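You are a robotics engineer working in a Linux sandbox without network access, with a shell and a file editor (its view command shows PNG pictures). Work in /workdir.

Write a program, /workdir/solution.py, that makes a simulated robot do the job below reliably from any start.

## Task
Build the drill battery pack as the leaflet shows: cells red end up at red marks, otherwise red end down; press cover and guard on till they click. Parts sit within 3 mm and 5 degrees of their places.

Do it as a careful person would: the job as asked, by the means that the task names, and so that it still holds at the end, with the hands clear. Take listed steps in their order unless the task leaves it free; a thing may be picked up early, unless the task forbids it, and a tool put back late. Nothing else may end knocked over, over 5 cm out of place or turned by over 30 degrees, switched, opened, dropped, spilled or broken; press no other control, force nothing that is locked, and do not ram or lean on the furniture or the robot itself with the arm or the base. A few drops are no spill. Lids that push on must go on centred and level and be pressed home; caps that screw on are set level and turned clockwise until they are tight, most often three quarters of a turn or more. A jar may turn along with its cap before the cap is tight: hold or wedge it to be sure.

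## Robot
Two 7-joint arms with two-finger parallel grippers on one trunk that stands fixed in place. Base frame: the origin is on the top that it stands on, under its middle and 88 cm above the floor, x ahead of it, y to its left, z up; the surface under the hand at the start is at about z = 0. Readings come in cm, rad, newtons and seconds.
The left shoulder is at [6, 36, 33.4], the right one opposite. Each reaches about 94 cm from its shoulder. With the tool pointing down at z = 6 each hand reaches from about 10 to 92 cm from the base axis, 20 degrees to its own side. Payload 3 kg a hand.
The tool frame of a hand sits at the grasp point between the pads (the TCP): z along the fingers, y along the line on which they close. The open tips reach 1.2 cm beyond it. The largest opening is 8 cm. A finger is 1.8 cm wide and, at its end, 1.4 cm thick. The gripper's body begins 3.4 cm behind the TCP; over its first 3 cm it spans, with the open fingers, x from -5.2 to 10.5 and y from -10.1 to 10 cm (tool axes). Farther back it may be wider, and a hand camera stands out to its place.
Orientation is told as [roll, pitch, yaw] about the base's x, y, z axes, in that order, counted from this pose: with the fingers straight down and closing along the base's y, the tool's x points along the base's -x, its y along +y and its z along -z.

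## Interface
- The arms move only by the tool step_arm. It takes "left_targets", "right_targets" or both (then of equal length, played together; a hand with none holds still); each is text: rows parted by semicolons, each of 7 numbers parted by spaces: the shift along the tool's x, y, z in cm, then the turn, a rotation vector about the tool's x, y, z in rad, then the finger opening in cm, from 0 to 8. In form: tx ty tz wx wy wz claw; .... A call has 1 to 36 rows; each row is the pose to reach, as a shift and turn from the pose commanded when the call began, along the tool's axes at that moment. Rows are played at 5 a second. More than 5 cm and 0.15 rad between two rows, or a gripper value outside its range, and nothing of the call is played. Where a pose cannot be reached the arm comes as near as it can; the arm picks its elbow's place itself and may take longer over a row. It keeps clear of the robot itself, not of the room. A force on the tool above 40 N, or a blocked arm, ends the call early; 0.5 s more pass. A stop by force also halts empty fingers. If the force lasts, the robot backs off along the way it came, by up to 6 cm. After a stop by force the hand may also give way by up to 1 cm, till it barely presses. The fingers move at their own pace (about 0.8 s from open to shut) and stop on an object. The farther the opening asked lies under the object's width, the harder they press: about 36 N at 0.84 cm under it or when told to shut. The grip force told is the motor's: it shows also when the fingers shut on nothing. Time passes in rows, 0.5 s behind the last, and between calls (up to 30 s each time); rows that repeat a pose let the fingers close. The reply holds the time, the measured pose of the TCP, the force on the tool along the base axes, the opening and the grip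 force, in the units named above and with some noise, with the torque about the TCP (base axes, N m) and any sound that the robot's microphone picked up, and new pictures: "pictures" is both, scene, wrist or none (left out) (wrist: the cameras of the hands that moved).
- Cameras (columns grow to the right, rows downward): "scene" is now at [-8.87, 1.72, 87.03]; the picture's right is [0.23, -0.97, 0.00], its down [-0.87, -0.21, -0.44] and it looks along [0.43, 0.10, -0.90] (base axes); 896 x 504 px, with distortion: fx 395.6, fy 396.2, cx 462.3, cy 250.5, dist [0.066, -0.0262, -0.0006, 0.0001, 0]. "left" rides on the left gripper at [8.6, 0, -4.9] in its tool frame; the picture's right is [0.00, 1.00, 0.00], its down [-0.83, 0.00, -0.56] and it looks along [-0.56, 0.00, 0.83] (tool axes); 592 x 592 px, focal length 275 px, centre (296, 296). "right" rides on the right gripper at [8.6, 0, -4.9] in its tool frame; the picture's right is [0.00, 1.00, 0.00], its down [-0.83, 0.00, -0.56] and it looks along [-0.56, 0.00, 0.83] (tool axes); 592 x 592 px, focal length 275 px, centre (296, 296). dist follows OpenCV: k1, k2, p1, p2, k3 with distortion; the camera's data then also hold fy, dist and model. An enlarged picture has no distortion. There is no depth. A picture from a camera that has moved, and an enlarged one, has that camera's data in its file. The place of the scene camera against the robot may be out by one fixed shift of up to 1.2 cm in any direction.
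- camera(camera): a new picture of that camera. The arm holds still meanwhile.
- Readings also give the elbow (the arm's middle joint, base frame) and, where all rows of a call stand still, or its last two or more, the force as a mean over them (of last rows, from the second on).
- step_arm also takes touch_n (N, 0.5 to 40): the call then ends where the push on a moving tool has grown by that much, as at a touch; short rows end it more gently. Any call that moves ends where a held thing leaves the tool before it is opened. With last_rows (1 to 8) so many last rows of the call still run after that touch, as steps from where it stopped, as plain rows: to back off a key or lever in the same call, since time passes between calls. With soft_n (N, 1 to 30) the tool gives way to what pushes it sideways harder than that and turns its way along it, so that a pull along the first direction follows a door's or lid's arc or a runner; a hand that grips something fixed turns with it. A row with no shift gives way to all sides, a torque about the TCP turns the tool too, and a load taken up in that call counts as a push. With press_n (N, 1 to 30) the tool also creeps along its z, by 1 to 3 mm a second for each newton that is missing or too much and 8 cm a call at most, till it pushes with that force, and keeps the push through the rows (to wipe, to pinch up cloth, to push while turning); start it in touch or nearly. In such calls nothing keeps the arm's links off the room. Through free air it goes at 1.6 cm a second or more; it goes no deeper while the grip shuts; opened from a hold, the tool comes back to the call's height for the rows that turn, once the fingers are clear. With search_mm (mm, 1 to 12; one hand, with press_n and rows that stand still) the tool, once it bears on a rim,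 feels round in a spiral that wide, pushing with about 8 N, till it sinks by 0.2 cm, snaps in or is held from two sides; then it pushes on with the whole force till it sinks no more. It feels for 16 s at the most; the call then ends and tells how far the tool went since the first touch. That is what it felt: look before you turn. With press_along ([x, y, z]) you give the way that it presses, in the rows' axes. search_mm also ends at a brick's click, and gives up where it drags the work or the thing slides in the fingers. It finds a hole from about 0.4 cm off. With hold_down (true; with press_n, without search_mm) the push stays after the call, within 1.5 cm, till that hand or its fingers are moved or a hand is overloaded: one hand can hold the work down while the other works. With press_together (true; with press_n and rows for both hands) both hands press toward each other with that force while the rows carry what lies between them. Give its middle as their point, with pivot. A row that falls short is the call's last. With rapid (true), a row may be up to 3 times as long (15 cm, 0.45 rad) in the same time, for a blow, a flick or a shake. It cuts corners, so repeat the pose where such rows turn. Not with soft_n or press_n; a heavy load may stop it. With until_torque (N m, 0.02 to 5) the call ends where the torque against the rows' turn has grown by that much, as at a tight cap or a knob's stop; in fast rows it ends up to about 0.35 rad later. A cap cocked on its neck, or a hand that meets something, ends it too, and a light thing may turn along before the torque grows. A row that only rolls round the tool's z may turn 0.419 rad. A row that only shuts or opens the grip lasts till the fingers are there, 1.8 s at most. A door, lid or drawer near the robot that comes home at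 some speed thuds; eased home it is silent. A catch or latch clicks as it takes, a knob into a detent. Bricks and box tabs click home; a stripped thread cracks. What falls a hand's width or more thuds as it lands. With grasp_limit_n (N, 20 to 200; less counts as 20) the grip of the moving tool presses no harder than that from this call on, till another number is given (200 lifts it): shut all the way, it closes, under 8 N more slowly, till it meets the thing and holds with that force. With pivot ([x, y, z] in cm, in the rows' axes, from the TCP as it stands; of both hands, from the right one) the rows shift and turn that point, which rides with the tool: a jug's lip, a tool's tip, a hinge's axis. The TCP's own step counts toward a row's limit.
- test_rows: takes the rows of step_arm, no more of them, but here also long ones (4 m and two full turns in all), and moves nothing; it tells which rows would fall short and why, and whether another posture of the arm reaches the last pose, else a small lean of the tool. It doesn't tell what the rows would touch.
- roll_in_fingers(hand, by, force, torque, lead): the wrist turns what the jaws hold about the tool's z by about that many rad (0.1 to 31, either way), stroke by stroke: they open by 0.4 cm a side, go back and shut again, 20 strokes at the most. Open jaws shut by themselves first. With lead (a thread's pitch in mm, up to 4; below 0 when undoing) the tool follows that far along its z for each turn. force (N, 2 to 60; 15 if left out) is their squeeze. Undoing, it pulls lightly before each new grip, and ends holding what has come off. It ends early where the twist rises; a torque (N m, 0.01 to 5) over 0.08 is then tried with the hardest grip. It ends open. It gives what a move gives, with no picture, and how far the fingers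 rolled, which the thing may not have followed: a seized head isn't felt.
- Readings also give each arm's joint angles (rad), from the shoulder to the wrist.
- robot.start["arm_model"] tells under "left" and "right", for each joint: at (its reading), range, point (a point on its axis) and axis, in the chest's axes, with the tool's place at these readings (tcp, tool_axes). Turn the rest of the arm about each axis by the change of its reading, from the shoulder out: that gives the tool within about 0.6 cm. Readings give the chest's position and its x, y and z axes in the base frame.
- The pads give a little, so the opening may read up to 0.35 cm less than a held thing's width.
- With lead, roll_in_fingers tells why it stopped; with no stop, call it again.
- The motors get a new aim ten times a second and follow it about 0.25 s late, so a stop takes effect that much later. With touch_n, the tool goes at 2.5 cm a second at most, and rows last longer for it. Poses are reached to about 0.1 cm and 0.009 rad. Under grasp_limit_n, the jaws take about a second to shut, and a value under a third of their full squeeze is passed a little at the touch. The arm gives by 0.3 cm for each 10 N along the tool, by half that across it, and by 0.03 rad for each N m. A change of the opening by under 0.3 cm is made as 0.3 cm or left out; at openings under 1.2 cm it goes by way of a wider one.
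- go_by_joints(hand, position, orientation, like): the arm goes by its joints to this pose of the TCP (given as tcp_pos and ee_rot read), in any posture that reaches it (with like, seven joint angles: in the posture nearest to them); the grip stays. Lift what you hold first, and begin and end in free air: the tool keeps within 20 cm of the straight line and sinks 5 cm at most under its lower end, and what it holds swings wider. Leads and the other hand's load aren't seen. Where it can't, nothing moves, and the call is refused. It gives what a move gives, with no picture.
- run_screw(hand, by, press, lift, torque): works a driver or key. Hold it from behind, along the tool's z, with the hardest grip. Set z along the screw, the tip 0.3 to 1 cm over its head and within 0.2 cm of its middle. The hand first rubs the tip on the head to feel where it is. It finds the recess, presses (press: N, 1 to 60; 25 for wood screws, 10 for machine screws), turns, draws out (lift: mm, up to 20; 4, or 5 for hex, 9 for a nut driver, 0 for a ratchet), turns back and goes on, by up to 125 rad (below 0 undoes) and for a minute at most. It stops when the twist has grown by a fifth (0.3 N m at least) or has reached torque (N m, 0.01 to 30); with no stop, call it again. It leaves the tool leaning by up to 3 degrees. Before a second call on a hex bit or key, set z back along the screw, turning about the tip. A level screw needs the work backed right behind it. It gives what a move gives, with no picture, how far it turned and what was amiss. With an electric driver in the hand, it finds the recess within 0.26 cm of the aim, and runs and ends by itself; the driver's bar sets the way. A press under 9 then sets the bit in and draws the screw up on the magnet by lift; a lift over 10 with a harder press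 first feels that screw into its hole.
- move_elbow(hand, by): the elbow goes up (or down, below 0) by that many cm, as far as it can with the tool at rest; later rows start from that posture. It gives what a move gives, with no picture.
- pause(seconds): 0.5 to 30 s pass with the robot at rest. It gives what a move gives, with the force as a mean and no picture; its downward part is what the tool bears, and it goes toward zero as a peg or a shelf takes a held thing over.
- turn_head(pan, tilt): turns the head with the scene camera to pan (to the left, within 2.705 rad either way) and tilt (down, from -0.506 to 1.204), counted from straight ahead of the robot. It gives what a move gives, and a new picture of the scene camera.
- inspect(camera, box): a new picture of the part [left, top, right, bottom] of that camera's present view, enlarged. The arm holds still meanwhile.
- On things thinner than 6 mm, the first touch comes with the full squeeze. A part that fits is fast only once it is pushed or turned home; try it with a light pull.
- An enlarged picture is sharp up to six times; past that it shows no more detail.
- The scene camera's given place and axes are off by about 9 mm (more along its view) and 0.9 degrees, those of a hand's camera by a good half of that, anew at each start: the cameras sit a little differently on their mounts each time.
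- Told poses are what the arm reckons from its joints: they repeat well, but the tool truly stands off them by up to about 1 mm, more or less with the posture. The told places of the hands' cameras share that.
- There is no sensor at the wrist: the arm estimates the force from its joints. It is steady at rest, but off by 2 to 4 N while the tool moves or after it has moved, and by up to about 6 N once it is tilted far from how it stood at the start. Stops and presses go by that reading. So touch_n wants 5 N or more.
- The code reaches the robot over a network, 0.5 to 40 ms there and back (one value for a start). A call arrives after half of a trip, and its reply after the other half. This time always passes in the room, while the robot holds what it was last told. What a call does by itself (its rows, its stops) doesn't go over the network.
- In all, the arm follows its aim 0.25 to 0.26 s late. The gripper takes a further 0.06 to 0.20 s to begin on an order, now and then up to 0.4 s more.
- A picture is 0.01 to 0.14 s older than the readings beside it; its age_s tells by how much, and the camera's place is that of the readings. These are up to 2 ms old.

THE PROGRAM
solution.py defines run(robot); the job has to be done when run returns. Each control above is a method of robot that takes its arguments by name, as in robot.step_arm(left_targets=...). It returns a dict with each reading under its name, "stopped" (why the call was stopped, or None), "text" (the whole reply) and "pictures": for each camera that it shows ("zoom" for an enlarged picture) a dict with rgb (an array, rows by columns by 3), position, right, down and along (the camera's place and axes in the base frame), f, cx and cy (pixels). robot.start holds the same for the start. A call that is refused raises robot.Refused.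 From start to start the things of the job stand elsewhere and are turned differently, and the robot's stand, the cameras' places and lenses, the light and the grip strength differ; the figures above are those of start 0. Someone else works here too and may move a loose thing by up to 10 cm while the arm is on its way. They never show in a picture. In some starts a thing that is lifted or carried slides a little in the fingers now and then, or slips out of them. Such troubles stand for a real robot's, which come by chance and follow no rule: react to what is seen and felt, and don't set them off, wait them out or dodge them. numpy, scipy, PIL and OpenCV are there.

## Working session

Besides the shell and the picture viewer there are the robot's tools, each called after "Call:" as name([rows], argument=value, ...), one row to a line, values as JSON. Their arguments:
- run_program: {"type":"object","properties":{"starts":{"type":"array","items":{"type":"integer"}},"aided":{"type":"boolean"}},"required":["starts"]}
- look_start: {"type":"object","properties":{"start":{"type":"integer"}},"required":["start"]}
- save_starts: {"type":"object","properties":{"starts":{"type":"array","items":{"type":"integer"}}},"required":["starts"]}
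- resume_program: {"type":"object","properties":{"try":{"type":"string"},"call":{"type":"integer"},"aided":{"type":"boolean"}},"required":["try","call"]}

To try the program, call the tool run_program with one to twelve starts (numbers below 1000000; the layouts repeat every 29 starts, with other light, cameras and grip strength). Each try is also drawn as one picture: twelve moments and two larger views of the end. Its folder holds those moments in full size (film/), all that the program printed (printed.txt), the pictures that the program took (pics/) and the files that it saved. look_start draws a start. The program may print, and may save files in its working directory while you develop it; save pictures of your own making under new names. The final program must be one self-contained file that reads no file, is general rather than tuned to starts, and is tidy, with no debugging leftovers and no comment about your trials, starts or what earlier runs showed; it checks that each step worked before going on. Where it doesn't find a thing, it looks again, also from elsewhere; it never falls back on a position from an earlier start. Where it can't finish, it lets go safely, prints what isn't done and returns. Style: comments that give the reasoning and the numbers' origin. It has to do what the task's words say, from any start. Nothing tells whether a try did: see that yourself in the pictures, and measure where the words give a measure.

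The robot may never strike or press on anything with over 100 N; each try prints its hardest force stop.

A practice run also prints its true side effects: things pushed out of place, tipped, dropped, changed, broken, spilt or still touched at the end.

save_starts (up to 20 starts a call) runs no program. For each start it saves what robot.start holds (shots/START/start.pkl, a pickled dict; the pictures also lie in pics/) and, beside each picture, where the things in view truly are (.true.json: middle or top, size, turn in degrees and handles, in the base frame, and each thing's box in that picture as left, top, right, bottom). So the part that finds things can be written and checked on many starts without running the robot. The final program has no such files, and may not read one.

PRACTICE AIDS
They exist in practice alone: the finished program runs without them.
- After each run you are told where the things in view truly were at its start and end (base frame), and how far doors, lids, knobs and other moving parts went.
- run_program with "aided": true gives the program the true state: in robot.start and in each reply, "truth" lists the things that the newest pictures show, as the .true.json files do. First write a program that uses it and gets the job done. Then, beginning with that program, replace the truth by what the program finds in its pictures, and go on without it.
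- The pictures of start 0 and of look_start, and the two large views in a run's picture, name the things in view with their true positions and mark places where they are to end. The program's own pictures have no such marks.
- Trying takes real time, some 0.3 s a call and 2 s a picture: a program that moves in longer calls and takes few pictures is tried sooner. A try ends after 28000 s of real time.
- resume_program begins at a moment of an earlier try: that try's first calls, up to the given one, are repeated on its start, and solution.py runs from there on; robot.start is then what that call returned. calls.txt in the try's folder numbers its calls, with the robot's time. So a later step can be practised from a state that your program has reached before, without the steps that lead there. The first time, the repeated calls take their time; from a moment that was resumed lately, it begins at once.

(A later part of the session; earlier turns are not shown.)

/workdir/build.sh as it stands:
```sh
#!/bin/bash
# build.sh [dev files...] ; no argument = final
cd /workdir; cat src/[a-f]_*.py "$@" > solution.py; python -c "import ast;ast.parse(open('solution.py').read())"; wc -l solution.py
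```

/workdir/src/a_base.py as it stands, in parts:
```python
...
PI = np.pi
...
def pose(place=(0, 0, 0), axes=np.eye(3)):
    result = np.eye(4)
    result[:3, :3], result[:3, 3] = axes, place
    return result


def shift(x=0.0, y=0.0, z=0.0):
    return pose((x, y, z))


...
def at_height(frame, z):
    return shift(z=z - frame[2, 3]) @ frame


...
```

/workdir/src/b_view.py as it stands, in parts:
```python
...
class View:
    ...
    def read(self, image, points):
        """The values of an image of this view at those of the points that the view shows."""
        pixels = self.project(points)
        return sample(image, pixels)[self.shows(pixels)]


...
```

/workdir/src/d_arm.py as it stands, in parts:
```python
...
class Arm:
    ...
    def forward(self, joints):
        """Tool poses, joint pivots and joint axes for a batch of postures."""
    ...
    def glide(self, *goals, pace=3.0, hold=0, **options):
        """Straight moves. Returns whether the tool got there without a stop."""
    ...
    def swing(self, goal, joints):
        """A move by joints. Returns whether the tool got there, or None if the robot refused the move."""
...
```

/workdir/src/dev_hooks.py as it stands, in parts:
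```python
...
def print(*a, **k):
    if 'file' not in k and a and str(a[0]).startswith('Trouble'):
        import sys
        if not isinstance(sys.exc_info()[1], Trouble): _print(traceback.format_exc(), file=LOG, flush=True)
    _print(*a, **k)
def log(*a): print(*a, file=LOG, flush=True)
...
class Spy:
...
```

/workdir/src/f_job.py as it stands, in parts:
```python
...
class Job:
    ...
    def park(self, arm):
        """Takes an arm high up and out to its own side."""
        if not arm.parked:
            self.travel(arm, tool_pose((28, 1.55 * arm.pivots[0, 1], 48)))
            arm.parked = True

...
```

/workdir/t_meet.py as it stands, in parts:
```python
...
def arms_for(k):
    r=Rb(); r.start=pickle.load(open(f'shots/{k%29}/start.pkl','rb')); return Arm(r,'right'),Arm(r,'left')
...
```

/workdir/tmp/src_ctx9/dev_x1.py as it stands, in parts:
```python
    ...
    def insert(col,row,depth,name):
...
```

```bash
cd /workdir && grep -n -B30 -A45 -m1 'no clear way' runs/043_start312/log.txt | cut -c1-230
```

```text
334-  #289 588.5 go_b r [ 33.97 -16.27  38.  ] o2.75 F [1.6, 2.8, -1.3] q [ 0.9 -0.7 -0.2  2.6 -0.2  1.3 -0.8]  
335-  #290 591.9 go_b r [ 27.97 -55.77  48.01] o2.75 F [2.4, 2.0, -0.3] q [-0.7 -0.8  0.   2.4  0.   1.6 -0.7]  
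336-  #291 594.2 go_b l [36.12 49.3  40.05] o3.60 F [-2.1, 0.4, 0.5] q [ 0.2 -0.9 -0.4  2.6 -0.5  1.4 -1.5]  
337-  #292 597.1 step l [36.09 49.27  9.73] o3.60 F [-1.3, -0.5, 0.6] q [ 0.1 -0.1 -0.6  2.9 -1.   0.3 -1.1]  
338-  #293 camera
339-  refit 0.69 [-0.05   0.044  0.008] [-0.    -0.001  0.004]
340-  #295 601.0 step l [36.07 49.33  3.71] o3.60 F [-1.2, -0.2, 0.2] q [ 0.2  0.3 -0.7  2.8 -1.4  0.  -0.7] {'touch_n': 8} 
341-  #296 602.2 step l [36.07 49.32  3.69] o2.15 F [-1.5, -0.1, 0.2] q [ 0.2  0.3 -0.7  2.8 -1.3  0.  -0.7]  
342-  #298 604.1 step l [36.   49.34 16.  ] o2.15 F [-2.2, -0.9, -0.4] q [ 0.1 -0.4 -0.6  2.9 -0.9  0.6 -1.3]  
343-  #299 606.4 go_b l [25.64 12.99 16.  ] o2.15 F [-0.7, -0.2, -1.1] q [ 1.1 -0.3 -0.2  2.9 -0.3  0.8 -0.4]  
344-  #300 607.5 step l [25.79 13.04 11.02] o2.15 F [-0.7, -0.6, -0.1] q [ 1.1 -0.1 -0.2  2.9 -0.3  0.6 -0.4]  
345-  #301 inspect
346-  held 0.88 (2) [-0.011 -0.009 -0.015] [-0.005 -0.004 -0.001]
347-  #302 611.5 step l [25.8  13.02  4.98] o2.15 F [-1.3, -0.8, 1.0] q [ 1.1  0.1 -0.2  2.9 -0.4  0.4 -0.3] {'touch_n': 8} stopped in row 15 (left hand): the force on the tool changed by as much as was asked; the commanded pose n
348-  lowered -0.02 [ 0.01  -0.001  0.024 -0.    -0.001  0.   ]
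349-  #303 613.0 step l [25.8  13.02  4.98] o2.75 F [-1.5, -0.7, 0.8] q [ 1.1  0.1 -0.2  2.9 -0.4  0.4 -0.3]  
350-  #304 614.8 step l [25.81 13.   16.04] o2.75 F [-1.6, -0.6, -0.6] q [ 1.1 -0.3 -0.2  2.9 -0.3  0.8 -0.4]  
351-STEP (1, -1) after call 304 cpu 169
352- route 15.1 cell [38.3 53.   1.1] [ 0.08 -1.    0.  ] l c5.6 tilt0.32 yaw85 gap 8 -> r c1.6 tilt0.00 yaw90
353-  #306 625.7 step l [25.77 13.02 29.99] o2.75 F [-2.0, -1.5, 0.1] q [ 1.1 -0.6 -0.1  2.7 -0.2  1.3 -0.5]  
354-  #307 630.7 go_b l [39.59 50.94 29.95] o2.75 F [-1.5, -0.8, 0.6] q [ 1.8  1.1 -2.1  2.7  0.8  1.1  0.5]  
355-  #308 633.0 step l [39.56 50.87  7.67] o8.00 F [-2.6, -2.5, -1.0] q [ 1.3  0.8 -1.2  2.7  1.4  0.4  0.3]  
356-  #309 camera
357-  refit 0.98 [-0.008 -0.073  0.038] [-0.    -0.011 -0.   ]
358-  #311 636.7 step l [39.56 50.84  1.76] o8.00 F [-2.4, -1.6, 0.2] q [ 1.1  0.9 -0.9  2.6  1.7  0.4  0.2] {'touch_n': 8} 
359-  #312 638.2 step l [39.55 50.84  1.76] o2.09 F [-2.3, -1.6, 0.4] q [ 1.1  0.9 -0.9  2.6  1.7  0.4  0.2]  
360-  #314 643.2 step l [39.59 50.8  40.04] o2.09 F [-0.9, -1.4, -0.9] q [ 1.7  1.1 -2.3  2.5  0.6  1.3  0.6]  
361-  #316 647.9 step l [33.94 16.18 38.03] o2.09 F [-0.8, -0.7, -0.1] q [ 2.5  1.2 -2.2  2.4  0.6  1.6  1.4]  
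362-  #317 650.7 go_b l [52.58  4.73 39.7 ] o2.09 F [-1.0, -0.7, -2.2] q [ 2.6  0.  -2.   1.9  0.   1.2  1.4]  
363-  go_by_joints REFUSED it found no way there; nothing moved left [38.3  2.7 40.7] [-0.   -0.    0.63] [ 0.8 -0.3  0.   2.2  0.   1.2  1.4]
364: TROUBLE the left hand has no clear way
365-  #319 654.6 step l [33.95 16.23 37.98] o2.09 F [-1.0, -1.2, -1.5] q [ 2.6  1.2 -2.3  2.5  0.8  1.6  0.7]  
366-  #320 657.3 go_b l [56.33 11.28 39.76] o2.09 F [-1.3, -0.9, -0.6] q [ 2.6  0.  -2.1  1.9  0.   1.2  0.7]  
367-  go_by_joints REFUSED it found no way there; nothing moved left [38.3  2.7 40.7] [-0.   -0.   -0.08] [ 0.8 -0.3  0.   2.2  0.   1.2  0.7]
368- TROUBLE the left hand has no clear way
369-  go_by_joints REFUSED it found no way there; nothing moved left [34.4  2.  40. ] [-0.81 -0.22 -1.34] [ 0.3 -0.1  0.3  2.1  0.7  1.7 -1. ]
370-  go_by_joints REFUSED it found no way there; nothing moved left [34.4  2.  40. ] [-0.81 -0.22 -1.34] [ 0.3 -0.1  0.3  2.1  0.7  1.7 -1. ]
371-  go_by_joints REFUSED it found no way there; nothing moved left [34.4  2.  40. ] [-0.81 -0.22 -1.34] [ 0.3 -0.1  0.3  2.1  0.7  1.7 -1. ]
372-  go_by_joints REFUSED it found no way there; nothing moved left [34.4  2.  40. ] [-0.81 -0.22 -1.34] [ 0.3 -0.1  0.3  2.1  0.7  1.7 -1. ]
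373-  go_by_joints REFUSED it found no way there; nothing moved left [34.4  2.  40. ] [-0.81 -0.22 -1.34] [ 0.3 -0.1  0.3  2.1  0.7  1.7 -1. ]
374-  #322 661.4 step l [34.03 16.18 37.97] o2.09 F [-0.8, -0.2, -1.9] q [ 2.6  1.2 -2.3  2.5  0.8  1.6  0.1]  
375-  #323 664.1 go_b l [56.21 10.94 39.75] o2.09 F [-0.4, -1.4, -1.1] q [ 2.6 -0.  -2.1  1.9 -0.   1.2  0.1]  
376-  go_by_joints REFUSED it found no way there; nothing moved left [38.3  2.7 40.7] [-0.   -0.   -0.67] [ 0.8 -0.3  0.   2.2  0.   1.2  0.1]
377- TROUBLE the left hand has no clear way
378-  #324 666.6 go_b l [36.02 10.97 30.01] o2.09 F [-1.6, -0.4, -1.5] q [ 2.6  1.  -2.1  2.6  0.8  1.3 -0.3]  
379-  #326 668.2 step l [35.99 11.   39.98] o2.09 F [-0.7, -1.0, -0.4] q [ 2.6  1.  -2.2  2.4  0.7  1.6 -0.3]  
380-  #328 670.6 step l [34.03 16.2  37.92] o2.09 F [-1.5, -2.0, -1.0] q [ 2.6  1.2 -2.3  2.5  0.8  1.6 -0.5]  
381-  #329 673.2 go_b l [56.16 10.84 39.69] o2.09 F [-2.2, -0.1, -0.8] q [ 2.6 -0.  -2.1  1.9 -0.   1.2 -0.5]  
382-  go_by_joints REFUSED it found no way there; nothing moved left [38.3  2.7 40.7] [ 0.   -0.   -1.27] [ 0.8 -0.3  0.   2.2  0.   1.2 -0.5]
383- TROUBLE the left hand has no clear way
384-  #330 675.8 go_b l [35.96 10.83 29.96] o2.09 F [-1.6, -1.3, -0.7] q [ 2.6  1.  -2.1  2.5  0.8  1.3 -0.9]  
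385-  #332 677.4 step l [36.   10.83 39.98] o2.09 F [-0.6, -0.7, -1.9] q [ 2.6  1.  -2.2  2.4  0.7  1.6 -0.9]  
386-  #334 679.8 step l [33.98 16.23 38.06] o2.09 F [-1.1, -1.3, -0.9] q [ 2.6  1.2 -2.3  2.5  0.8  1.6 -1.1]  
387-  #335 682.4 go_b l [56.23 11.03 39.69] o2.09 F [-0.8, -0.3, -1.2] q [ 2.6 -0.  -2.1  1.9 -0.   1.2 -1.1]  
388-  go_by_joints REFUSED it found no way there; nothing moved left [38.3  2.7 40.7] [ 0.   -0.   -1.86] [ 0.8 -0.3  0.   2.2  0.   1.2 -1.1]
389- TROUBLE the left hand has no clear way
390-  #336 684.9 go_b l [35.98 11.   29.99] o2.09 F [-0.3, -0.2, -0.3] q [ 2.6  1.  -2.1  2.5  0.8  1.3 -1.5]  
391-  #338 686.5 step l [35.99 11.01 40.01] o2.09 F [-0.2, -1.0, -1.6] q [ 2.6  1.  -2.2  2.4  0.7  1.6 -1.5]  
392-  #340 688.9 step l [34.   16.23 37.94] o2.09 F [-1.1, -1.6, -0.5] q [ 2.6  1.2 -2.3  2.5  0.8  1.6 -1.7]  
393-  #341 691.5 go_b l [56.17 10.96 39.7 ] o2.09 F [-1.1, -1.0, -0.2] q [ 2.6  0.  -2.1  1.9  0.   1.2 -1.7]  
394-  go_by_joints REFUSED it found no way there; nothing moved left [38.3  2.7 40.7] [ 0.    0.   -2.45] [ 0.8 -0.3  0.   2.2  0.   1.2 -1.7]
395- TROUBLE the left hand has no clear way
396-  #342 694.1 go_b l [35.99 10.94 30.02] o2.09 F [-2.0, -0.7, -0.2] q [ 2.6  1.  -2.1  2.5  0.8  1.3 -2.1]  
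397-  #344 695.8 step l [35.97 10.93 40.06] o2.09 F [1.6, 0.0, -0.7] q [ 2.6  1.  -2.2  2.4  0.7  1.6 -2.1]  
398-  #346 698.2 step l [34.03 16.18 38.01] o2.09 F [0.1, -0.8, -1.5] q [ 2.5  1.2 -2.3  2.5  0.8  1.6 -2.3]  
399-  #347 700.8 go_b l [56.21 10.96 39.75] o2.09 F [-2.1, -1.3, -0.7] q [ 2.6  0.  -2.1  1.9 -0.   1.2 -2.2]  
400-  go_by_joints REFUSED it found no way there; nothing moved left [38.3  2.7 40.7] [ 0.    0.   -3.05] [ 0.8 -0.3  0.   2.2  0.   1.2 -2.3]
401- TROUBLE the left hand has no clear way
402-  go_by_joints REFUSED it found no way there; nothing moved left [39.   1.8 40. ] [ 0.   -0.32 -2.07] [ 0.8 -0.3 -0.1  2.3  0.3  1.1 -1.5]
403-  #348 703.4 go_b l [36.   10.99 29.96] o2.09 F [-0.2, -1.4, -0.4] q [ 2.6  1.  -2.1  2.5  0.8  1.3 -2.7]  
404-  #350 705.0 step l [35.95 10.97 40.  ] o2.09 F [-0.8, -0.4, -2.5] q [ 2.6  1.  -2.2  2.4  0.7  1.6 -2.7]  
405-  #352 707.1 step l [33.97 16.19 37.96] o2.09 F [-0.2, -1.8, -0.4] q [ 2.6  1.2 -2.3  2.5  0.8  1.6 -2.8]  
406-  #353 709.8 go_b l [56.15 10.99 39.67] o2.09 F [-2.4, -0.1, -0.3] q [ 2.6 -0.  -2.2  1.9  0.   1.2 -2.8]  
407-  go_by_joints REFUSED it found no way there; nothing moved left [38.3  2.7 40.7] [0.   0.   2.64] [ 0.8 -0.3  0.   2.2  0.   1.2 -2.8]
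408- TROUBLE the left hand has no clear way
409- TROUBLE the hands cannot meet
```

```bash
cd /workdir && grep -v '^  #' runs/043_start310/log.txt | cut -c1-260 | tail -50 | head -34; sed -n 1,40p t_meet.py | cut -c1-200
```

```text
 TROUBLE the left hand did not get hold of the cell
  cells [0.0, 0.94, 0.89, 0.0, 0.95, 0.0, 0.89, 0.0, 0.95, 0.0, 0.89, 0.0, 0.0, 0.94, 0.89, 0.0, 0.0, 0.94, 0.89, 0.0, 0.95, 0.0, 0.89, 0.0, 0.95, 0.0, 0.89, 0.0, 0.0, 0.94, 0.89, 0.0, 0.0, 0.0, 0.95, 0.0, 0.89, 0.0] 0
 found True [('co', 37.4, -9.2, 1.0), ('pl', 21.6, -9.7, 1.0), ('gu', 44.8, 22.1, -1.0), ('ce', 46.1, 24.8, -0.0)]
STEP (2, -1) after call 262 cpu 112
 route 10.4 cell [46.1 24.8  1.1] [ 1.   -0.09 -0.  ] r c1.0 tilt0.32 yaw-5 gap 8 -> l c2.7 tilt0.00 yaw-90
  refit 0.71 [ 0.044  0.049 -0.   ] [ 0.     0.008 -0.   ]
 TROUBLE the right hand did not get hold of the cell
  cells [0.0, 0.94, 0.89, 0.0, 0.93, 0.0, 0.89, 0.0, 0.95, 0.0, 0.89, 0.0, 0.0, 0.94, 0.89, 0.0, 0.0, 0.94, 0.89, 0.0, 0.95, 0.0, 0.89, 0.0, 0.95, 0.0, 0.89, 0.0, 0.0, 0.94, 0.89, 0.0, 0.0, 0.0, 0.95, 0.0, 0.89, 0.0] 0
 found True [('co', 37.4, -9.2, 1.0), ('pl', 21.6, -9.7, 1.0), ('gu', 44.9, 22.3, -1.0), ('ce', 46.1, 25.0, -0.0)]
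 found True [('co', 37.4, -9.2, 1.0), ('pl', 21.6, -9.7, 1.0), ('gu', 44.9, 22.3, -1.0), ('ce', 46.1, 25.0, 0.0)]
STEP (2, -1) after call 295 cpu 140
 route 17.2 cell [46.1 25.   1.1] [ 1.   -0.09  0.  ] l c9.5 tilt0.25 yaw-5 gap 8 -> r c1.2 tilt0.00 yaw90
  refit 0.76 [0.031 0.029 0.002] [-0.     0.006 -0.   ]
 TROUBLE the left hand did not get hold of the cell
  cells [0.0, 0.94, 0.89, 0.0, 0.95, 0.0, 0.89, 0.0, 0.95, 0.0, 0.89, 0.0, 0.0, 0.94, 0.89, 0.0, 0.0, 0.94, 0.89, 0.0, 0.95, 0.0, 0.89, 0.0, 0.95, 0.0, 0.89, 0.0, 0.0, 0.94, 0.89, 0.0, 0.0, 0.0, 0.95, 0.0, 0.89, 0.0] 0
 found True [('co', 37.4, -9.2, 1.0), ('pl', 21.6, -9.7, 1.0), ('gu', 44.9, 22.5, -1.0), ('ce', 46.2, 25.2, -0.0)]
 found True [('co', 37.4, -9.2, 1.0), ('pl', 21.6, -9.7, 1.0), ('gu', 45.0, 22.5, -1.0), ('ce', 46.2, 25.2, 0.0)]
STEP (2, -1) after call 330 cpu 171
 route 16.9 cell [46.2 25.2  1.1] [ 1.   -0.09  0.  ] r c7.5 tilt0.32 yaw-5 gap 8 -> l c2.7 tilt0.00 yaw-90
  refit 0.74 [0.046 0.023 0.004] [ 0.     0.002 -0.   ]
 TROUBLE the right hand did not get hold of the cell
  cells [0.0, 0.94, 0.89, 0.0, 0.95, 0.0, 0.89, 0.0, 0.94, 0.0, 0.89, 0.0, 0.0, 0.94, 0.89, 0.0, 0.0, 0.94, 0.89, 0.0, 0.89, 0.0, 0.89, 0.0, 0.87, 0.0, 0.89, 0.0, 0.0, 0.94, 0.89, 0.0, 0.0, 0.0, 0.95, 0.0, 0.89, 0.0] 0
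 found True [('co', 37.4, -9.2, 1.0), ('pl', 21.6, -9.7, 1.0), ('gu', 44.9, 22.7, -1.0), ('ce', 46.2, 25.4, -0.0)]
 found True [('co', 37.4, -9.2, 1.0), ('pl', 21.6, -9.7, 1.0), ('gu', 45.0, 22.7, -1.0), ('ce', 46.2, 25.4, -0.0)]
STEP (2, -1) after call 365 cpu 198
 route 23.8 cell [46.2 25.4  1.1] [ 1.   -0.09 -0.  ] l c16.0 tilt0.25 yaw-5 gap 8 -> r c1.2 tilt0.00 yaw90
  refit 0.74 [0.089 0.033 0.006] [-0.     0.008  0.   ]
 TROUBLE the left hand did not get hold of the cell
  cells [0.0, 0.94, 0.89, 0.0, 0.95, 0.0, 0.89, 0.0, 0.95, 0.0, 0.89, 0.0, 0.0, 0.94, 0.89, 0.0, 0.0, 0.94, 0.89, 0.0, 0.94, 0.0, 0.89, 0.0, 0.91, 0.0, 0.89, 0.0, 0.0, 0.94, 0.89, 0.0, 0.0, 0.0, 0.95, 0.0, 0.89, 0.0] 0
 found True [('co', 37.4, -9.2, 1.0), ('pl', 21.6, -9.7, 1.0), ('gu', 45.0, 22.9, -1.0), ('ce', 46.2, 25.6, 0.0)]
 found True [('co', 37.4, -9.2, 1.0), ('pl', 21.6, -9.7, 1.0), ('gu', 45.0, 22.9, -1.0), ('ce', 46.2, 25.7, 0.0)]
STEP (2, -1) after call 398 cpu 225
 route 23.9 cell [46.2 25.7  1.1] [ 1.   -0.09  0.  ] r c14.4 tilt0.32 yaw-5 gap 8 -> l c2.7 tilt0.00 yaw-90
  refit 0.74 [0.032 0.032 0.   ] [0.001 0.01  0.   ]
from sv import *
class Rb: pass
def arms_for(k):
    r=Rb(); r.start=pickle.load(open(f'shots/{k%29}/start.pkl','rb')); return Arm(r,'right'),Arm(r,'left')
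def scene_of(f):
    st=pickle.load(open(f,'rb')); sc=Scene(st['arms'][0]['case']); sc.others=np.pad(st['others'],((0,sc.shape[0]-len(st['others'])),(0,0)),'edge'); sc.parts=[Part(*p) for p in st['parts']]; sc.packed=
if __name__=='__main__':
  R,L=arms_for(17); sc=scene_of('runs/016_start17/state039.pkl')
  print(L.low,L.high,R.low,R.high)
  L.hold=cell_hold(False); L.aim=tool_pose((41.8,43.5,4.7),np.radians(-106))
  hub=tool_pose((34,16.2,38)); q0=L.posture(hub)
  for g,t in meetings(L,R,Chart(sc))[:8]:
    path=np.linspace(q0,g.joints,20); T=L.forward(path)[0]
    print('%.1f %.1f'%(g.cost,t.cost),g.joints.round(1),t.joints.round(1),'x',g.tool[:3,0].round(1),'z',g.tool[:3,2].round(1),'minz %.1f'%T[:,2,3].min(),Rotation.from_matrix(g.tool[:3,:3]@DOWN).as_eul
```

```bash
cd /workdir && cat > tmp/tw.py <<'E'
from t_meet import *
R,L=arms_for(22)
print(L.low,L.high)
a=np.array([2.6,0,-2.1,1.9,0,1.24,0.7]); b=np.array([0.8,-0.3,0,2.2,0,1.24,0.7])
p=np.linspace(a,b,9); T,P,_=L.forward(p)
for q,t,pp in zip(p,T,P): print(q.round(2),t[:3,3].round(1),t[:3,2].round(2),pp[3].round(1))
for q4 in (1.9,2.0,2.1,2.2):
  for s in (0.5,0.8):
    q=np.array([[2.6,0,s-2.6,q4,0,PI-q4,0]]); print(q4,s,L.forward(q)[0][0,:3,3].round(1))
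E
python - <<'E'
import sys; sys.path.insert(0,'/workdir'); exec(open('/workdir/tmp/tw.py').read())
E
grep -l untwist src/dev_*; cat src/dev_x12.py; sed -n 409,440p runs/043_start312/log.txt | cut -c1-200
```

```text
[-2.862 -1.728 -2.862  0.105 -2.862 -0.576 -3.648] [2.862 1.728 2.862 3.037 2.862 3.124 2.077]
[ 2.6   0.   -2.1   1.9   0.    1.24  0.7 ] [55.2  9.1 39.7] [ 0. -0. -1.] [13.2 32.  65. ]
[ 2.38 -0.04 -1.84  1.94  0.    1.24  0.7 ] [53.4  7.9 37.4] [-0.06 -0.01 -1.  ] [13.9 32.6 64.9]
[ 2.15 -0.08 -1.58  1.98  0.    1.24  0.7 ] [51.5  6.8 36.2] [-0.1  -0.02 -0.99] [14.2 33.5 64.9]
[ 1.92 -0.11 -1.31  2.01  0.    1.24  0.7 ] [49.4  5.7 36. ] [-0.13 -0.04 -0.99] [14.  34.6 65. ]
[ 1.7  -0.15 -1.05  2.05  0.    1.24  0.7 ] [47.2  4.9 36.7] [-0.14 -0.06 -0.99] [13.2 35.7 65.3]
[ 1.48 -0.19 -0.79  2.09  0.    1.24  0.7 ] [45.   4.1 37.9] [-0.12 -0.07 -0.99] [11.8 36.7 65.5]
[ 1.25 -0.22 -0.52  2.12  0.    1.24  0.7 ] [42.8  3.6 39.3] [-0.1  -0.06 -0.99] [ 9.9 37.4 65.8]
[ 1.03 -0.26 -0.26  2.16  0.    1.24  0.7 ] [40.5  3.1 40.3] [-0.05 -0.04 -1.  ] [ 7.6 37.5 66. ]
[ 0.8  -0.3   0.    2.2   0.    1.24  0.7 ] [38.3  2.7 40.7] [ 0. -0. -1.] [ 5. 37. 66.]
1.9 0.5 [55.2  9.1 39.7]
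1.9 0.8 [45.  -4.2 39.7]
2.0 0.5 [54.6  9.4 35.8]
2.0 0.8 [44.6 -3.7 35.8]
2.1 0.5 [53.7  9.9 32. ]
2.1 0.8 [43.9 -3.  32. ]
2.2 0.5 [52.5 10.6 28.4]
2.2 0.8 [42.9 -2.  28.4]
--
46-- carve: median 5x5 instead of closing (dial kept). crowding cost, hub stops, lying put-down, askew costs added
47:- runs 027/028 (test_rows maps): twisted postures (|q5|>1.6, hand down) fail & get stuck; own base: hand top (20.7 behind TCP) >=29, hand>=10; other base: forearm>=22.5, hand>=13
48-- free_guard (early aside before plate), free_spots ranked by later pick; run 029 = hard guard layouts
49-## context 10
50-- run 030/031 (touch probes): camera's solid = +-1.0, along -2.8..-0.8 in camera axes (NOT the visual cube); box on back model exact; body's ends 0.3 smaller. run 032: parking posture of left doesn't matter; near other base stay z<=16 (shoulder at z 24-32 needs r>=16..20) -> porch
src/dev_x12.py


def run(robot):
    full = pickle.load(open('/workdir/shots/3/start.pkl', 'rb'))
    for k in full: robot.start.setdefault(k, full[k])
    job = Job(Spy(robot)); arm = job.left; arm.grip = 0
    log(arm.joints, arm.tool[:3, 3])
    arm.untwist()
    log(arm.joints, arm.tool[:3, 3], arm.opening)
    job.travel(arm, tool_pose((34, 16, 38)))
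    log(arm.joints, arm.tool[:3, 3], arm.opening)
 TROUBLE the hands cannot meet
 ASIDE
  #354 712.6 go_b l [35.99 10.93 30.03] o2.09 F [-0.5, -1.5, -1.0] q [ 2.6  1.  -2.1  2.5  0.8  1.3 -3.3]  
  #356 714.3 step l [35.97 10.93 39.94] o2.09 F [-1.3, -1.3, -1.7] q [ 2.6  1.  -2.3  2.4  0.7  1.5 -3.2]  
  #358 716.8 step l [33.94 16.21 38.03] o2.09 F [-1.0, -1.3, -0.7] q [ 2.7  1.  -2.4  2.5  0.7  1.5 -3.3]  
  #359 719.2 go_b l [57.64 14.07 39.71] o2.09 F [-1.5, -0.6, -1.4] q [ 2.6 -0.  -2.2  1.9 -0.   1.2 -3.3]  
  go_by_joints REFUSED it found no way there; nothing moved left [38.3  2.7 40.7] [-0.    0.    2.16] [ 0.8 -0.3  0.   2.2  0.   1.2 -3.3]
 TROUBLE the left hand has no clear way
 ASIDE
  #361 723.6 step l [33.97 16.21 38.  ] o2.09 F [-1.9, -1.9, -0.8] q [ 2.9  0.9 -2.4  2.5  0.5  1.4 -3.6]  
  #362 725.8 go_b l [59.41 18.8  39.77] o2.09 F [-3.4, -0.6, -1.2] q [ 2.6 -0.  -2.3  1.9 -0.   1.2 -3.5]  
  go_by_joints REFUSED it found no way there; nothing moved left [38.3  2.7 40.7] [-0.    0.    1.94] [ 0.8 -0.3  0.   2.2  0.   1.2 -3.5]
 TROUBLE the left hand has no clear way
 ASIDE
  #363 733.7 go_b l [46.81 33.02 29.98] o2.09 F [-1.2, -1.9, 0.3] q [ 2.2  0.8 -2.1  2.5  0.4  1.1  1.3]  
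  #364 736.0 step l [46.84 33.05  6.69] o2.09 F [-1.2, -0.8, -0.8] q [ 1.4  0.6 -1.1  2.6  0.6  0.4  1.4]  
  #365 739.4 step l [46.78 32.99  1.91] o2.09 F [-1.9, -1.1, 1.6] q [ 1.2  0.7 -0.8  2.6  0.7  0.3  1.4] {'touch_n': 8} stopped in row 13 (left hand): the force on the tool changed by as much as was a
  lowered 0.24 [-0.025  0.028 -0.242  0.002  0.002 -0.001]
  #366 740.7 step l [46.78 32.99  1.9 ] o3.60 F [-1.8, -0.9, 0.5] q [ 1.2  0.7 -0.8  2.6  0.7  0.3  1.4]  
  #367 741.9 step l [46.79 33.01  6.9 ] o3.60 F [-0.6, -0.8, -0.1] q [ 1.4  0.6 -1.1  2.6  0.6  0.4  1.4]  
STEP (1, -1) after call 367 cpu 193
 route 9.7 cell [46.8 35.1  1.1] [ 0. -1.  0.] l c5.6 tilt0.00 yaw90 gap 1.4 -> r c1.6 tilt0.00 yaw90
  #369 746.4 step l [46.81 32.99 15.94] o3.60 F [-2.2, -0.8, -0.3] q [ 1.9  0.6 -1.6  2.6  0.4  0.6  1.5]  
  #370 750.0 go_b l [46.81 34.   16.01] o3.60 F [-1.3, -2.0, -1.0] q [ 0.2 -0.1 -0.1  2.7 -0.   0.5  1.6]  
  #371 751.3 step l [46.8  33.98  7.45] o3.60 F [-1.7, -0.2, -0.6] q [ 0.2  0.2 -0.1  2.7  0.1  0.3  1.6]  
  #372 camera
  refit 0.98 [-0.007  0.664  0.017] [-0.002 -0.    -0.   ]
  #374 755.0 step l [46.79 34.63  1.43] o3.60 F [-2.3, -0.2, -0.1] q [ 0.1  0.4 -0.   2.6  0.1  0.1  1.5] {'touch_n': 8} 
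  #375 756.4 step l [46.79 34.62  1.43] o2.09 F [-1.6, -0.7, -1.0] q [ 0.1  0.4 -0.   2.6  0.1  0.1  1.5]  
  #377 759.2 step l [46.76 34.67 30.05] o2.09 F [-0.5, -1.1, -1.0] q [ 0.1 -0.4 -0.1  2.6 -0.   1.   1.6]  
  #378 763.0 go_b l [33.98  1.06 32.29] o2.09 F [-1.1, -1.2, -0.1] q [ 0.8 -0.3  0.   2.4  0.   1.  -0.7]  
  #379 766.2 go_b r [33.97 -8.4  39.93] o2.75 F [1.6, -3.0, 2.7] q [ 0.4 -0.7 -0.1  2.9  1.8  1.3 -2.3]  
```

```bash
cd /workdir && cat > src/dev_x13.py <<'E'


def run(robot):
    job = Job(Spy(robot)); arm = job.left
    for a in job.arms:
        if a.aim[0, 3] > 40: a.glide(shift(x=38 - a.aim[0, 3]) @ a.aim, pace=4)
    job.park(job.right)
    def sw(q):
        q = np.clip(np.array(q, float), arm.low + 0.1, arm.high - 0.1)
        r = arm.swing(arm.forward(q[None])[0][0], q); log('  ->', r, q, arm.joints); return r
    def twist():
        if abs(arm.joints[2]) < 1.5:
            if not sw([1.1, -0.6, -0.1, 2.7, -0.2, 1.3, -0.5]): log('NO1')
            if not sw([1.8, 1.1, -2.1, 2.7, 0.8, 1.1, 0.5]): log('NO2')
            arm.glide(at_height(arm.aim, 40), pace=4)
            arm.glide(pose((34, 16.2, 38), arm.aim[:3, :3]))
    twist()
    log('direct tries')
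    for q in ([0.8, -0.3, 0, 2.2, 0, 1.24, 1], [0.8, 0, 0, 2.1, 0, 1.04, 1], [1.6, 0.2, -0.8, 2.0, 0, 1, 1], [2.0, 0.3, -1.2, 2.0, 0, 1, 1]):
        if sw(q): twist()
    for first in ([2.6, 0, -2.1, 1.9, 0, 1.24, 1.4], [2.6, 0, -1.8, 1.9, 0, 1.24, 1.4]):
        log('FIRST', first)
        for q in ([0.8, -0.3, 0, 2.2, 0, 1.24, 1.4], [0.8, 0, 0, 1.9, 0, 1.24, 1.4], [0.8, 0, 0, 2.1, 0, 1.04, 1.4], [1.7, 0, -0.9, 2.0, 0, 1.14, 1.4], [2.1, 0, -1.3, 2.0, 0, 1.14, 1.4]):
            if abs(arm.joints[1]) > 0.1 or abs(arm.joints[2]) < 1.5:
                twist()
                if not sw(first): log('NO FIRST'); break
            sw(q)
    log('END')
E
./build.sh src/dev_hooks.py src/dev_x13.py
```

```text
2173 solution.py
```

Call:
run_program(starts=[22])

```text
start 22: the program ran to its end; ended at 173 s after 58 calls; force stops 0; side effects: none; picture: runs/044_start22/film.png
truly, at the start (base frame, cm): pack cell middle [36.0, 49.3, 2.2], turned 142.0 degrees; pack cell middle [32.3, 39.6, 3.1], turned 90.0 degrees; pack cell middle [32.3, 34.4, 3.1], turned -90.0 degrees; pack cell middle [32.3, 29.2, 3.1], turned -90.0 degrees; pack cell middle [32.3, 24.0, 3.1], turned 90.0 degrees; pack cell middle [38.5, 44.8, 3.1], turned -90.0 degrees; pack cell middle [38.5, 39.6, 3.1], turned -90.0 degrees; pack cell middle [38.5, 34.4, 3.1], turned 90.0 degrees; pack cell middle [38.5, 29.2, 3.1], turned 90.0 degrees; pack cell middle [35.0, 16.8, 3.1], turned 157.0 degrees; link plate middle [23.7, -4.5, 3.2], turned 33.0 degrees; pack cover middle [37.4, -9.2, 4.5], turned -90.0 degrees; contact guard middle [42.7, 8.7, 1.7], turned 60.0 degrees; tire inflator plug middle [69.7, 15.0, 20.0], turned -90.0 degrees; tire inflator air chuck middle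 [54.0, 2.0, 14.3], turned -90.0 degrees; hydraulic press ram middle [57.0, 72.0, 26.8], slid to 0.0 (shut 0.0, open 7.0)
truly, at the end (base frame, cm): pack cell middle [36.0, 49.3, 2.2], turned 142.0 degrees; pack cell middle [32.3, 39.6, 3.1], turned 90.0 degrees; pack cell middle [32.3, 34.4, 3.1], turned -90.0 degrees; pack cell middle [32.3, 29.2, 3.1], turned -90.0 degrees; pack cell middle [32.3, 24.0, 3.1], turned 90.0 degrees; pack cell middle [38.5, 44.8, 3.1], turned -90.0 degrees; pack cell middle [38.5, 39.6, 3.1], turned -90.0 degrees; pack cell middle [38.5, 34.4, 3.1], turned 90.0 degrees; pack cell middle [38.5, 29.2, 3.1], turned 90.0 degrees; pack cell middle [35.0, 16.8, 3.1], turned 157.0 degrees; link plate middle [23.7, -4.5, 3.2], turned 33.0 degrees; pack cover middle [37.4, -9.2, 4.5], turned -90.0 degrees; contact guard middle [42.7, 8.7, 1.7], turned 60.0 degrees; tire inflator air chuck middle [54.0, 2.0, 14.3], turned -90.0 degrees; tire inflator hose middle [54.1, -10.4, 6.2]; tire inflator middle [53.8, 10.0, 8.2], turned -90.0 degrees
truly, parts that move: hydraulic press ram slides from 0 (shut) to 70 (open) mm: 0 at the start, 0 to 0 on the way, 0 at the end; tire inflator pressure dial turns from 0 (shut) to 120 (open) degrees: 0 at the start, 0 to 0 on the way, 0 at the end; tire inflator start button slides from 0 (shut) to 4 (open) mm: -0 at the start, -0 to -0 on the way, -0 at the end; arbor press lever turns from 0 (shut) to 110 (open) degrees: -0 at the start, -0 to -0 on the way, -0 at the end
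```

```bash
cd /workdir; cut -c1-190 runs/044_start22/log.txt | sed 's/ o8.00 F \[[^]]*\]//' | head -120
```

```text
  #1 1.6 step r [37.99 11.06 35.95] o7.99 F [0.1, 0.1, 0.7] q [ 0.8  0.   0.2  1.9 -0.   1.2  1. ]  
  #2 3.5 go_b r [ 33.96 -16.22  37.99] o7.99 F [0.1, 0.1, 0.1] q [ 0.7 -0.7 -0.1  2.6 -0.1  1.2  0.7]  
  #3 6.6 go_b r [ 27.98 -55.84  47.97] o7.99 F [0.6, 0.4, 0.2] q [-0.7 -0.8  0.   2.4  0.   1.6 -0.7]  
  #4 9.9 go_b l [24.44 12.48 29.66] o7.99 F [1.7, 1.2, 0.3] q [ 1.1 -0.6 -0.1  2.7 -0.2  1.3 -0.5]  
  -> True [ 1.1 -0.6 -0.1  2.7 -0.2  1.3 -0.5] [ 1.07  -0.599 -0.073  2.7   -0.185  1.295 -0.518]
  #5 15.2 go_b l [41.21 48.59 30.21] o7.99 F [-1.2, -0.1, 1.1] q [ 1.8  1.1 -2.1  2.7  0.8  1.1  0.5]  
  -> True [ 1.8  1.1 -2.1  2.7  0.8  1.1  0.5] [ 1.787  1.117 -2.091  2.698  0.815  1.115  0.49 ]
  #6 16.3 step l [41.19 48.55 40.04] o7.99 F [-0.6, -1.7, 1.7] q [ 1.7  1.1 -2.3  2.5  0.7  1.3  0.5]  
  #7 19.6 step l [33.97 16.13 38.03] o7.99 F [0.1, 0.9, 1.0] q [ 2.5  1.3 -2.2  2.5  0.7  1.6  1.3]  
direct tries
  #8 24.8 go_b l [38.29  2.71 40.77] o7.99 F [-1.4, 0.1, 2.6] q [ 0.8 -0.3 -0.   2.2 -0.   1.2  1. ]  
  -> True [ 0.8  -0.3   0.    2.2   0.    1.24  1.  ] [ 0.824 -0.3   -0.021  2.199 -0.005  1.241  1.005]
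  #9 27.5 go_b l [24.36 12.47 29.63] o7.99 F [-0.3, -0.9, 1.8] q [ 1.1 -0.6 -0.1  2.7 -0.2  1.3 -0.5]  
  -> True [ 1.1 -0.6 -0.1  2.7 -0.2  1.3 -0.5] [ 1.079 -0.597 -0.079  2.7   -0.188  1.299 -0.511]
  #10 32.5 go_b l [41.22 48.58 30.28] o7.99 F [-1.1, -1.2, 1.2] q [ 1.8  1.1 -2.1  2.7  0.8  1.1  0.5]  
  -> True [ 1.8  1.1 -2.1  2.7  0.8  1.1  0.5] [ 1.785  1.115 -2.093  2.695  0.813  1.117  0.485]
  #11 33.6 step l [41.2  48.51 40.07] o7.99 F [-0.9, -2.4, 2.5] q [ 1.7  1.1 -2.3  2.5  0.7  1.3  0.5]  
  #12 37.0 step l [34.   16.2  37.98] o7.99 F [-0.2, 1.7, 2.8] q [ 2.5  1.3 -2.2  2.5  0.7  1.6  1.3]  
  #13 41.3 go_b l [43.89 -3.   32.06] o7.99 F [-2.7, -1.4, -1.9] q [ 1.   0.  -0.2  2.1 -0.   1.   1. ]  
  -> True [0.8  0.   0.   2.1  0.   1.04 1.  ] [ 0.951  0.002 -0.15   2.1   -0.002  1.042  1.002]
  #14 44.0 go_b l [24.41 12.51 29.69] o7.99 F [-1.3, -0.6, 3.1] q [ 1.1 -0.6 -0.1  2.7 -0.2  1.3 -0.5]  
  -> True [ 1.1 -0.6 -0.1  2.7 -0.2  1.3 -0.5] [ 1.079 -0.599 -0.08   2.7   -0.19   1.299 -0.511]
  #15 48.9 go_b l [41.19 48.51 30.24] o7.99 F [-0.4, -2.8, 1.0] q [ 1.8  1.1 -2.1  2.7  0.8  1.1  0.5]  
  -> True [ 1.8  1.1 -2.1  2.7  0.8  1.1  0.5] [ 1.787  1.126 -2.089  2.698  0.822  1.119  0.485]
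  #16 50.0 step l [41.18 48.54 40.02] o7.99 F [0.7, 0.9, 0.6] q [ 1.8  1.1 -2.3  2.5  0.6  1.3  0.5]  
  #17 53.3 step l [33.96 16.23 38.  ] o7.99 F [0.8, 0.4, 1.4] q [ 2.5  1.3 -2.2  2.5  0.7  1.6  1.3]  
  #18 56.2 go_b l [46.53 -5.72 29.13] o7.99 F [-2.5, 0.1, -0.6] q [ 1.6  0.2 -0.8  2.   0.   1.   1. ]  
  -> True [ 1.6  0.2 -0.8  2.   0.   1.   1. ] [ 1.644  0.209 -0.846  2.     0.012  1.     0.99 ]
  #19 59.0 go_b l [24.34 12.52 29.67] o7.99 F [-1.6, 0.3, 1.2] q [ 1.1 -0.6 -0.1  2.7 -0.2  1.3 -0.5]  
  -> True [ 1.1 -0.6 -0.1  2.7 -0.2  1.3 -0.5] [ 1.073 -0.599 -0.075  2.7   -0.187  1.299 -0.517]
  #20 63.5 go_b l [41.24 48.55 30.27] o7.99 F [0.7, -0.5, 1.0] q [ 1.8  1.1 -2.1  2.7  0.8  1.1  0.5]  
  -> True [ 1.8  1.1 -2.1  2.7  0.8  1.1  0.5] [ 1.784  1.122 -2.093  2.697  0.82   1.121  0.485]
  #21 64.7 step l [41.19 48.58 40.07] o7.99 F [-0.7, -1.3, 0.8] q [ 1.8  1.1 -2.3  2.5  0.6  1.3  0.5]  
  #22 68.0 step l [33.99 16.11 37.99] o7.99 F [-0.3, 0.3, -0.6] q [ 2.5  1.3 -2.2  2.5  0.7  1.6  1.3]  
  #23 70.4 go_b l [46.52 -5.94 30.83] o7.99 F [-1.4, 1.4, 1.6] q [ 2.   0.3 -1.2  2.  -0.   1.   1. ]  
  -> True [ 2.   0.3 -1.2  2.   0.   1.   1. ] [ 1.963  0.279 -1.155  1.998 -0.033  1.004  1.026]
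  #24 73.2 go_b l [24.41 12.51 29.69] o7.99 F [-1.4, -1.5, 1.7] q [ 1.1 -0.6 -0.1  2.7 -0.2  1.3 -0.5]  
  -> True [ 1.1 -0.6 -0.1  2.7 -0.2  1.3 -0.5] [ 1.072 -0.599 -0.072  2.7   -0.187  1.299 -0.517]
  #25 76.4 go_b l [32.48 36.31 26.58] o7.99 F [6.0, 1.5, -0.5] q [ 1.1  0.2 -1.4  2.4  0.4  2.  -0.7]  the left wrist leant on something, up to 55 N | stopped (left hand): the arm was blocke
  -> False [ 1.8  1.1 -2.1  2.7  0.8  1.1  0.5] [ 1.124  0.209 -1.438  2.381  0.414  1.993 -0.71 ]
NO2
  #26 77.7 step l [31.52 35.6  26.55] o7.99 F [1.9, 0.9, -1.0] q [ 1.3  0.1 -1.6  2.4  0.4  2.  -0.6]  the left wrist leant on something, up to 41 N | stopped in row 1 (left hand): the arm w
  #27 79.8 step l [33.96 16.15 38.07] o7.99 F [3.0, 2.0, -0.3] q [ 1.9  0.6 -1.9  2.3  1.   2.4 -0.4]  
FIRST [2.6, 0, -2.1, 1.9, 0, 1.24, 1.4]
  #28 83.0 go_b l [55.18  9.08 39.7 ] o7.99 F [-2.0, 0.4, -0.1] q [ 2.4  0.  -1.9  1.9  0.   1.2  1.4]  
  -> True [ 2.6   0.   -2.1   1.9   0.    1.24  1.4 ] [ 2.445  0.005 -1.946  1.902  0.007  1.236  1.398]
  #29 86.9 go_b l [38.32  2.72 40.78] o7.99 F [1.5, -1.1, 0.3] q [ 0.8 -0.3  0.   2.2  0.   1.2  1.4]  
  -> True [ 0.8  -0.3   0.    2.2   0.    1.24  1.4 ] [ 0.773 -0.302  0.023  2.201  0.014  1.239  1.393]
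  #30 90.2 go_b l [24.38 12.51 29.69] o7.99 F [1.4, -1.7, 2.7] q [ 1.1 -0.6 -0.1  2.7 -0.2  1.3 -0.5]  
  -> True [ 1.1 -0.6 -0.1  2.7 -0.2  1.3 -0.5] [ 1.079 -0.6   -0.079  2.702 -0.192  1.299 -0.51 ]
  #31 95.1 go_b l [41.22 48.53 30.21] o7.99 F [-1.4, -1.1, 1.0] q [ 1.8  1.1 -2.1  2.7  0.8  1.1  0.5]  
  -> True [ 1.8  1.1 -2.1  2.7  0.8  1.1  0.5] [ 1.791  1.115 -2.093  2.698  0.813  1.112  0.494]
  #32 96.2 step l [41.21 48.54 40.02] o7.99 F [-0.8, -0.4, 1.3] q [ 1.7  1.1 -2.3  2.5  0.7  1.3  0.5]  
  #33 99.6 step l [33.98 16.14 38.02] o7.99 F [-1.5, -0.4, 0.9] q [ 2.5  1.3 -2.2  2.5  0.7  1.6  1.3]  
  #34 102.4 go_b l [55.15  9.09 39.68] o7.99 F [-1.1, 1.1, 2.2] q [ 2.5  0.  -2.   1.9  0.   1.2  1.4]  
  -> True [ 2.6   0.   -2.1   1.9   0.    1.24  1.4 ] [ 2.452  0.002 -1.951  1.901  0.     1.241  1.398]
  #35 106.3 go_b l [45.05 -4.21 39.73] o7.99 F [2.0, 0.3, 0.4] q [ 2.5  0.  -1.7  1.9  0.   1.2  1.4]  
  -> True [0.8  0.   0.   1.9  0.   1.24 1.4 ] [ 2.506  0.01  -1.709  1.901  0.009  1.241  1.398]
  #36 109.8 go_b l [43.89 -3.03 32.11] o7.99 F [-1.9, -1.8, 1.8] q [ 2.4  0.  -1.6  2.1  0.   1.   1.4]  
  -> True [0.8  0.   0.   2.1  0.   1.04 1.4 ] [ 2.402  0.007 -1.602  2.098  0.007  1.044  1.398]
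  #37 111.8 go_b l [44.58 -3.75 35.9 ] o7.99 F [-1.0, -1.2, 1.5] q [ 2.1 -0.  -1.3  2.  -0.   1.1  1.4]  
  -> True [ 1.7   0.   -0.9   2.    0.    1.14  1.4 ] [ 2.094 -0.003 -1.293  2.    -0.005  1.141  1.407]
  #38 115.1 go_b l [24.38 12.52 29.67] o7.99 F [0.0, -2.2, 3.1] q [ 1.1 -0.6 -0.1  2.7 -0.2  1.3 -0.5]  
  -> True [ 1.1 -0.6 -0.1  2.7 -0.2  1.3 -0.5] [ 1.072 -0.599 -0.073  2.7   -0.188  1.299 -0.515]
  #39 119.5 go_b l [41.26 48.59 30.29] o7.99 F [-0.9, -1.7, 0.1] q [ 1.8  1.1 -2.1  2.7  0.8  1.1  0.5]  
  -> True [ 1.8  1.1 -2.1  2.7  0.8  1.1  0.5] [ 1.787  1.119 -2.093  2.698  0.819  1.114  0.487]
  #40 120.6 step l [41.24 48.56 40.04] o7.99 F [1.1, -1.2, 1.9] q [ 1.8  1.1 -2.3  2.5  0.6  1.3  0.5]  
  #41 123.9 step l [34.   16.12 37.96] o7.99 F [-0.8, 0.0, 1.0] q [ 2.5  1.3 -2.2  2.5  0.7  1.6  1.3]  
  #42 126.7 go_b l [55.22  9.09 39.74] o7.99 F [-3.3, 0.2, 2.1] q [ 2.4 -0.  -1.9  1.9 -0.   1.2  1.4]  
  -> True [ 2.6   0.   -2.1   1.9   0.    1.24  1.4 ] [ 2.443 -0.003 -1.941  1.897 -0.002  1.243  1.4  ]
  #43 128.7 go_b l [44.59 -3.78 35.84] o7.99 F [0.2, -0.1, 1.5] q [ 2.5  0.  -1.7  2.  -0.   1.1  1.4]  
  -> True [ 2.1   0.   -1.3   2.    0.    1.14  1.4 ] [ 2.503  0.002 -1.703  2.    -0.002  1.141  1.4  ]
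FIRST [2.6, 0, -1.8, 1.9, 0, 1.24, 1.4]
  #44 132.2 go_b l [38.29  2.7  40.75] o7.99 F [1.1, -2.1, 1.1] q [ 0.8 -0.3  0.   2.2  0.   1.2  1.4]  
  -> True [ 0.8  -0.3   0.    2.2   0.    1.24  1.4 ] [ 0.773 -0.298  0.023  2.199  0.012  1.241  1.389]
  #45 135.5 go_b l [24.35 12.49 29.68] o7.99 F [0.2, -3.3, 2.0] q [ 1.1 -0.6 -0.1  2.7 -0.2  1.3 -0.5]  
  -> True [ 1.1 -0.6 -0.1  2.7 -0.2  1.3 -0.5] [ 1.082 -0.599 -0.082  2.7   -0.192  1.3   -0.508]
  #46 140.4 go_b l [41.23 48.53 30.24] o7.99 F [-0.4, -1.1, -0.5] q [ 1.8  1.1 -2.1  2.7  0.8  1.1  0.5]  
  -> True [ 1.8  1.1 -2.1  2.7  0.8  1.1  0.5] [ 1.791  1.115 -2.094  2.698  0.815  1.11   0.489]
  #47 141.5 step l [41.21 48.5  40.03] o7.99 F [0.5, 0.1, 1.6] q [ 1.7  1.1 -2.3  2.5  0.7  1.3  0.5]  
  #48 144.8 step l [33.98 16.12 37.97] o7.99 F [1.8, 0.8, 0.8] q [ 2.5  1.3 -2.2  2.5  0.7  1.6  1.3]  
  #49 147.7 go_b l [45.06 -4.21 39.67] o7.99 F [-0.5, 0.5, 2.2] q [ 2.5 -0.  -1.7  1.9 -0.   1.2  1.4]  
  -> True [ 2.6   0.   -1.8   1.9   0.    1.24  1.4 ] [ 2.529 -0.002 -1.728  1.901 -0.007  1.241  1.401]
  #50 151.2 go_b l [45.05 -4.23 39.76] o7.99 F [-0.1, 1.2, 2.1] q [ 2.5  0.  -1.7  1.9 -0.   1.2  1.4]  
  -> True [0.8  0.   0.   1.9  0.   1.24 1.4 ] [ 2.529  0.002 -1.728  1.899 -0.002  1.243  1.4  ]
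  #51 154.8 go_b l [43.88 -3.05 32.13] o7.99 F [-1.1, -0.7, 1.6] q [ 2.4 -0.  -1.6  2.1 -0.   1.   1.4]  
  -> True [0.8  0.   0.   2.1  0.   1.04 1.4 ] [ 2.423 -0.005 -1.62   2.096 -0.01   1.044  1.407]
  #52 156.8 go_b l [44.59 -3.77 35.86] o7.99 F [-1.8, -0.1, 0.3] q [ 2.1  0.  -1.3  2.   0.   1.1  1.4]  
  -> True [ 1.7   0.   -0.9   2.    0.    1.14  1.4 ] [ 2.101  0.002 -1.302  1.997  0.005  1.147  1.395]
  #53 160.1 go_b l [24.33 12.53 29.66] o7.99 F [0.6, -2.3, 2.0] q [ 1.1 -0.6 -0.1  2.7 -0.2  1.3 -0.5]  
  -> True [ 1.1 -0.6 -0.1  2.7 -0.2  1.3 -0.5] [ 1.077 -0.599 -0.079  2.7   -0.187  1.3   -0.513]
  #54 164.5 go_b l [41.21 48.59 30.28] o7.99 F [-1.7, 0.8, 0.7] q [ 1.8  1.1 -2.1  2.7  0.8  1.1  0.5]  
  -> True [ 1.8  1.1 -2.1  2.7  0.8  1.1  0.5] [ 1.787  1.121 -2.093  2.698  0.817  1.117  0.487]
  #55 165.6 step l [41.2  48.57 40.06] o7.99 F [0.4, -1.2, 0.3] q [ 1.8  1.1 -2.3  2.5  0.6  1.3  0.5]  
  #56 168.9 step l [33.95 16.16 38.03] o7.99 F [1.7, -1.2, 0.7] q [ 2.5  1.3 -2.2  2.5  0.7  1.6  1.3]  
  #57 171.7 go_b l [45.1  -4.22 39.74] o7.99 F [-1.1, -0.1, 0.9] q [ 2.5  0.  -1.7  1.9  0.   1.2  1.4]  
  -> True [ 2.6   0.   -1.8   1.9   0.    1.24  1.4 ] [ 2.539  0.007 -1.744  1.901  0.007  1.237  1.393]
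  #58 173.3 go_b l [44.59 -3.77 35.8 ] o7.99 F [-0.4, -1.4, 2.9] q [ 2.5  0.  -1.7  2.   0.   1.1  1.4]  
  -> True [ 2.1   0.   -1.3   2.    0.    1.14  1.4 ] [ 2.512  0.01  -1.714  2.004  0.012  1.136  1.391]
END
```

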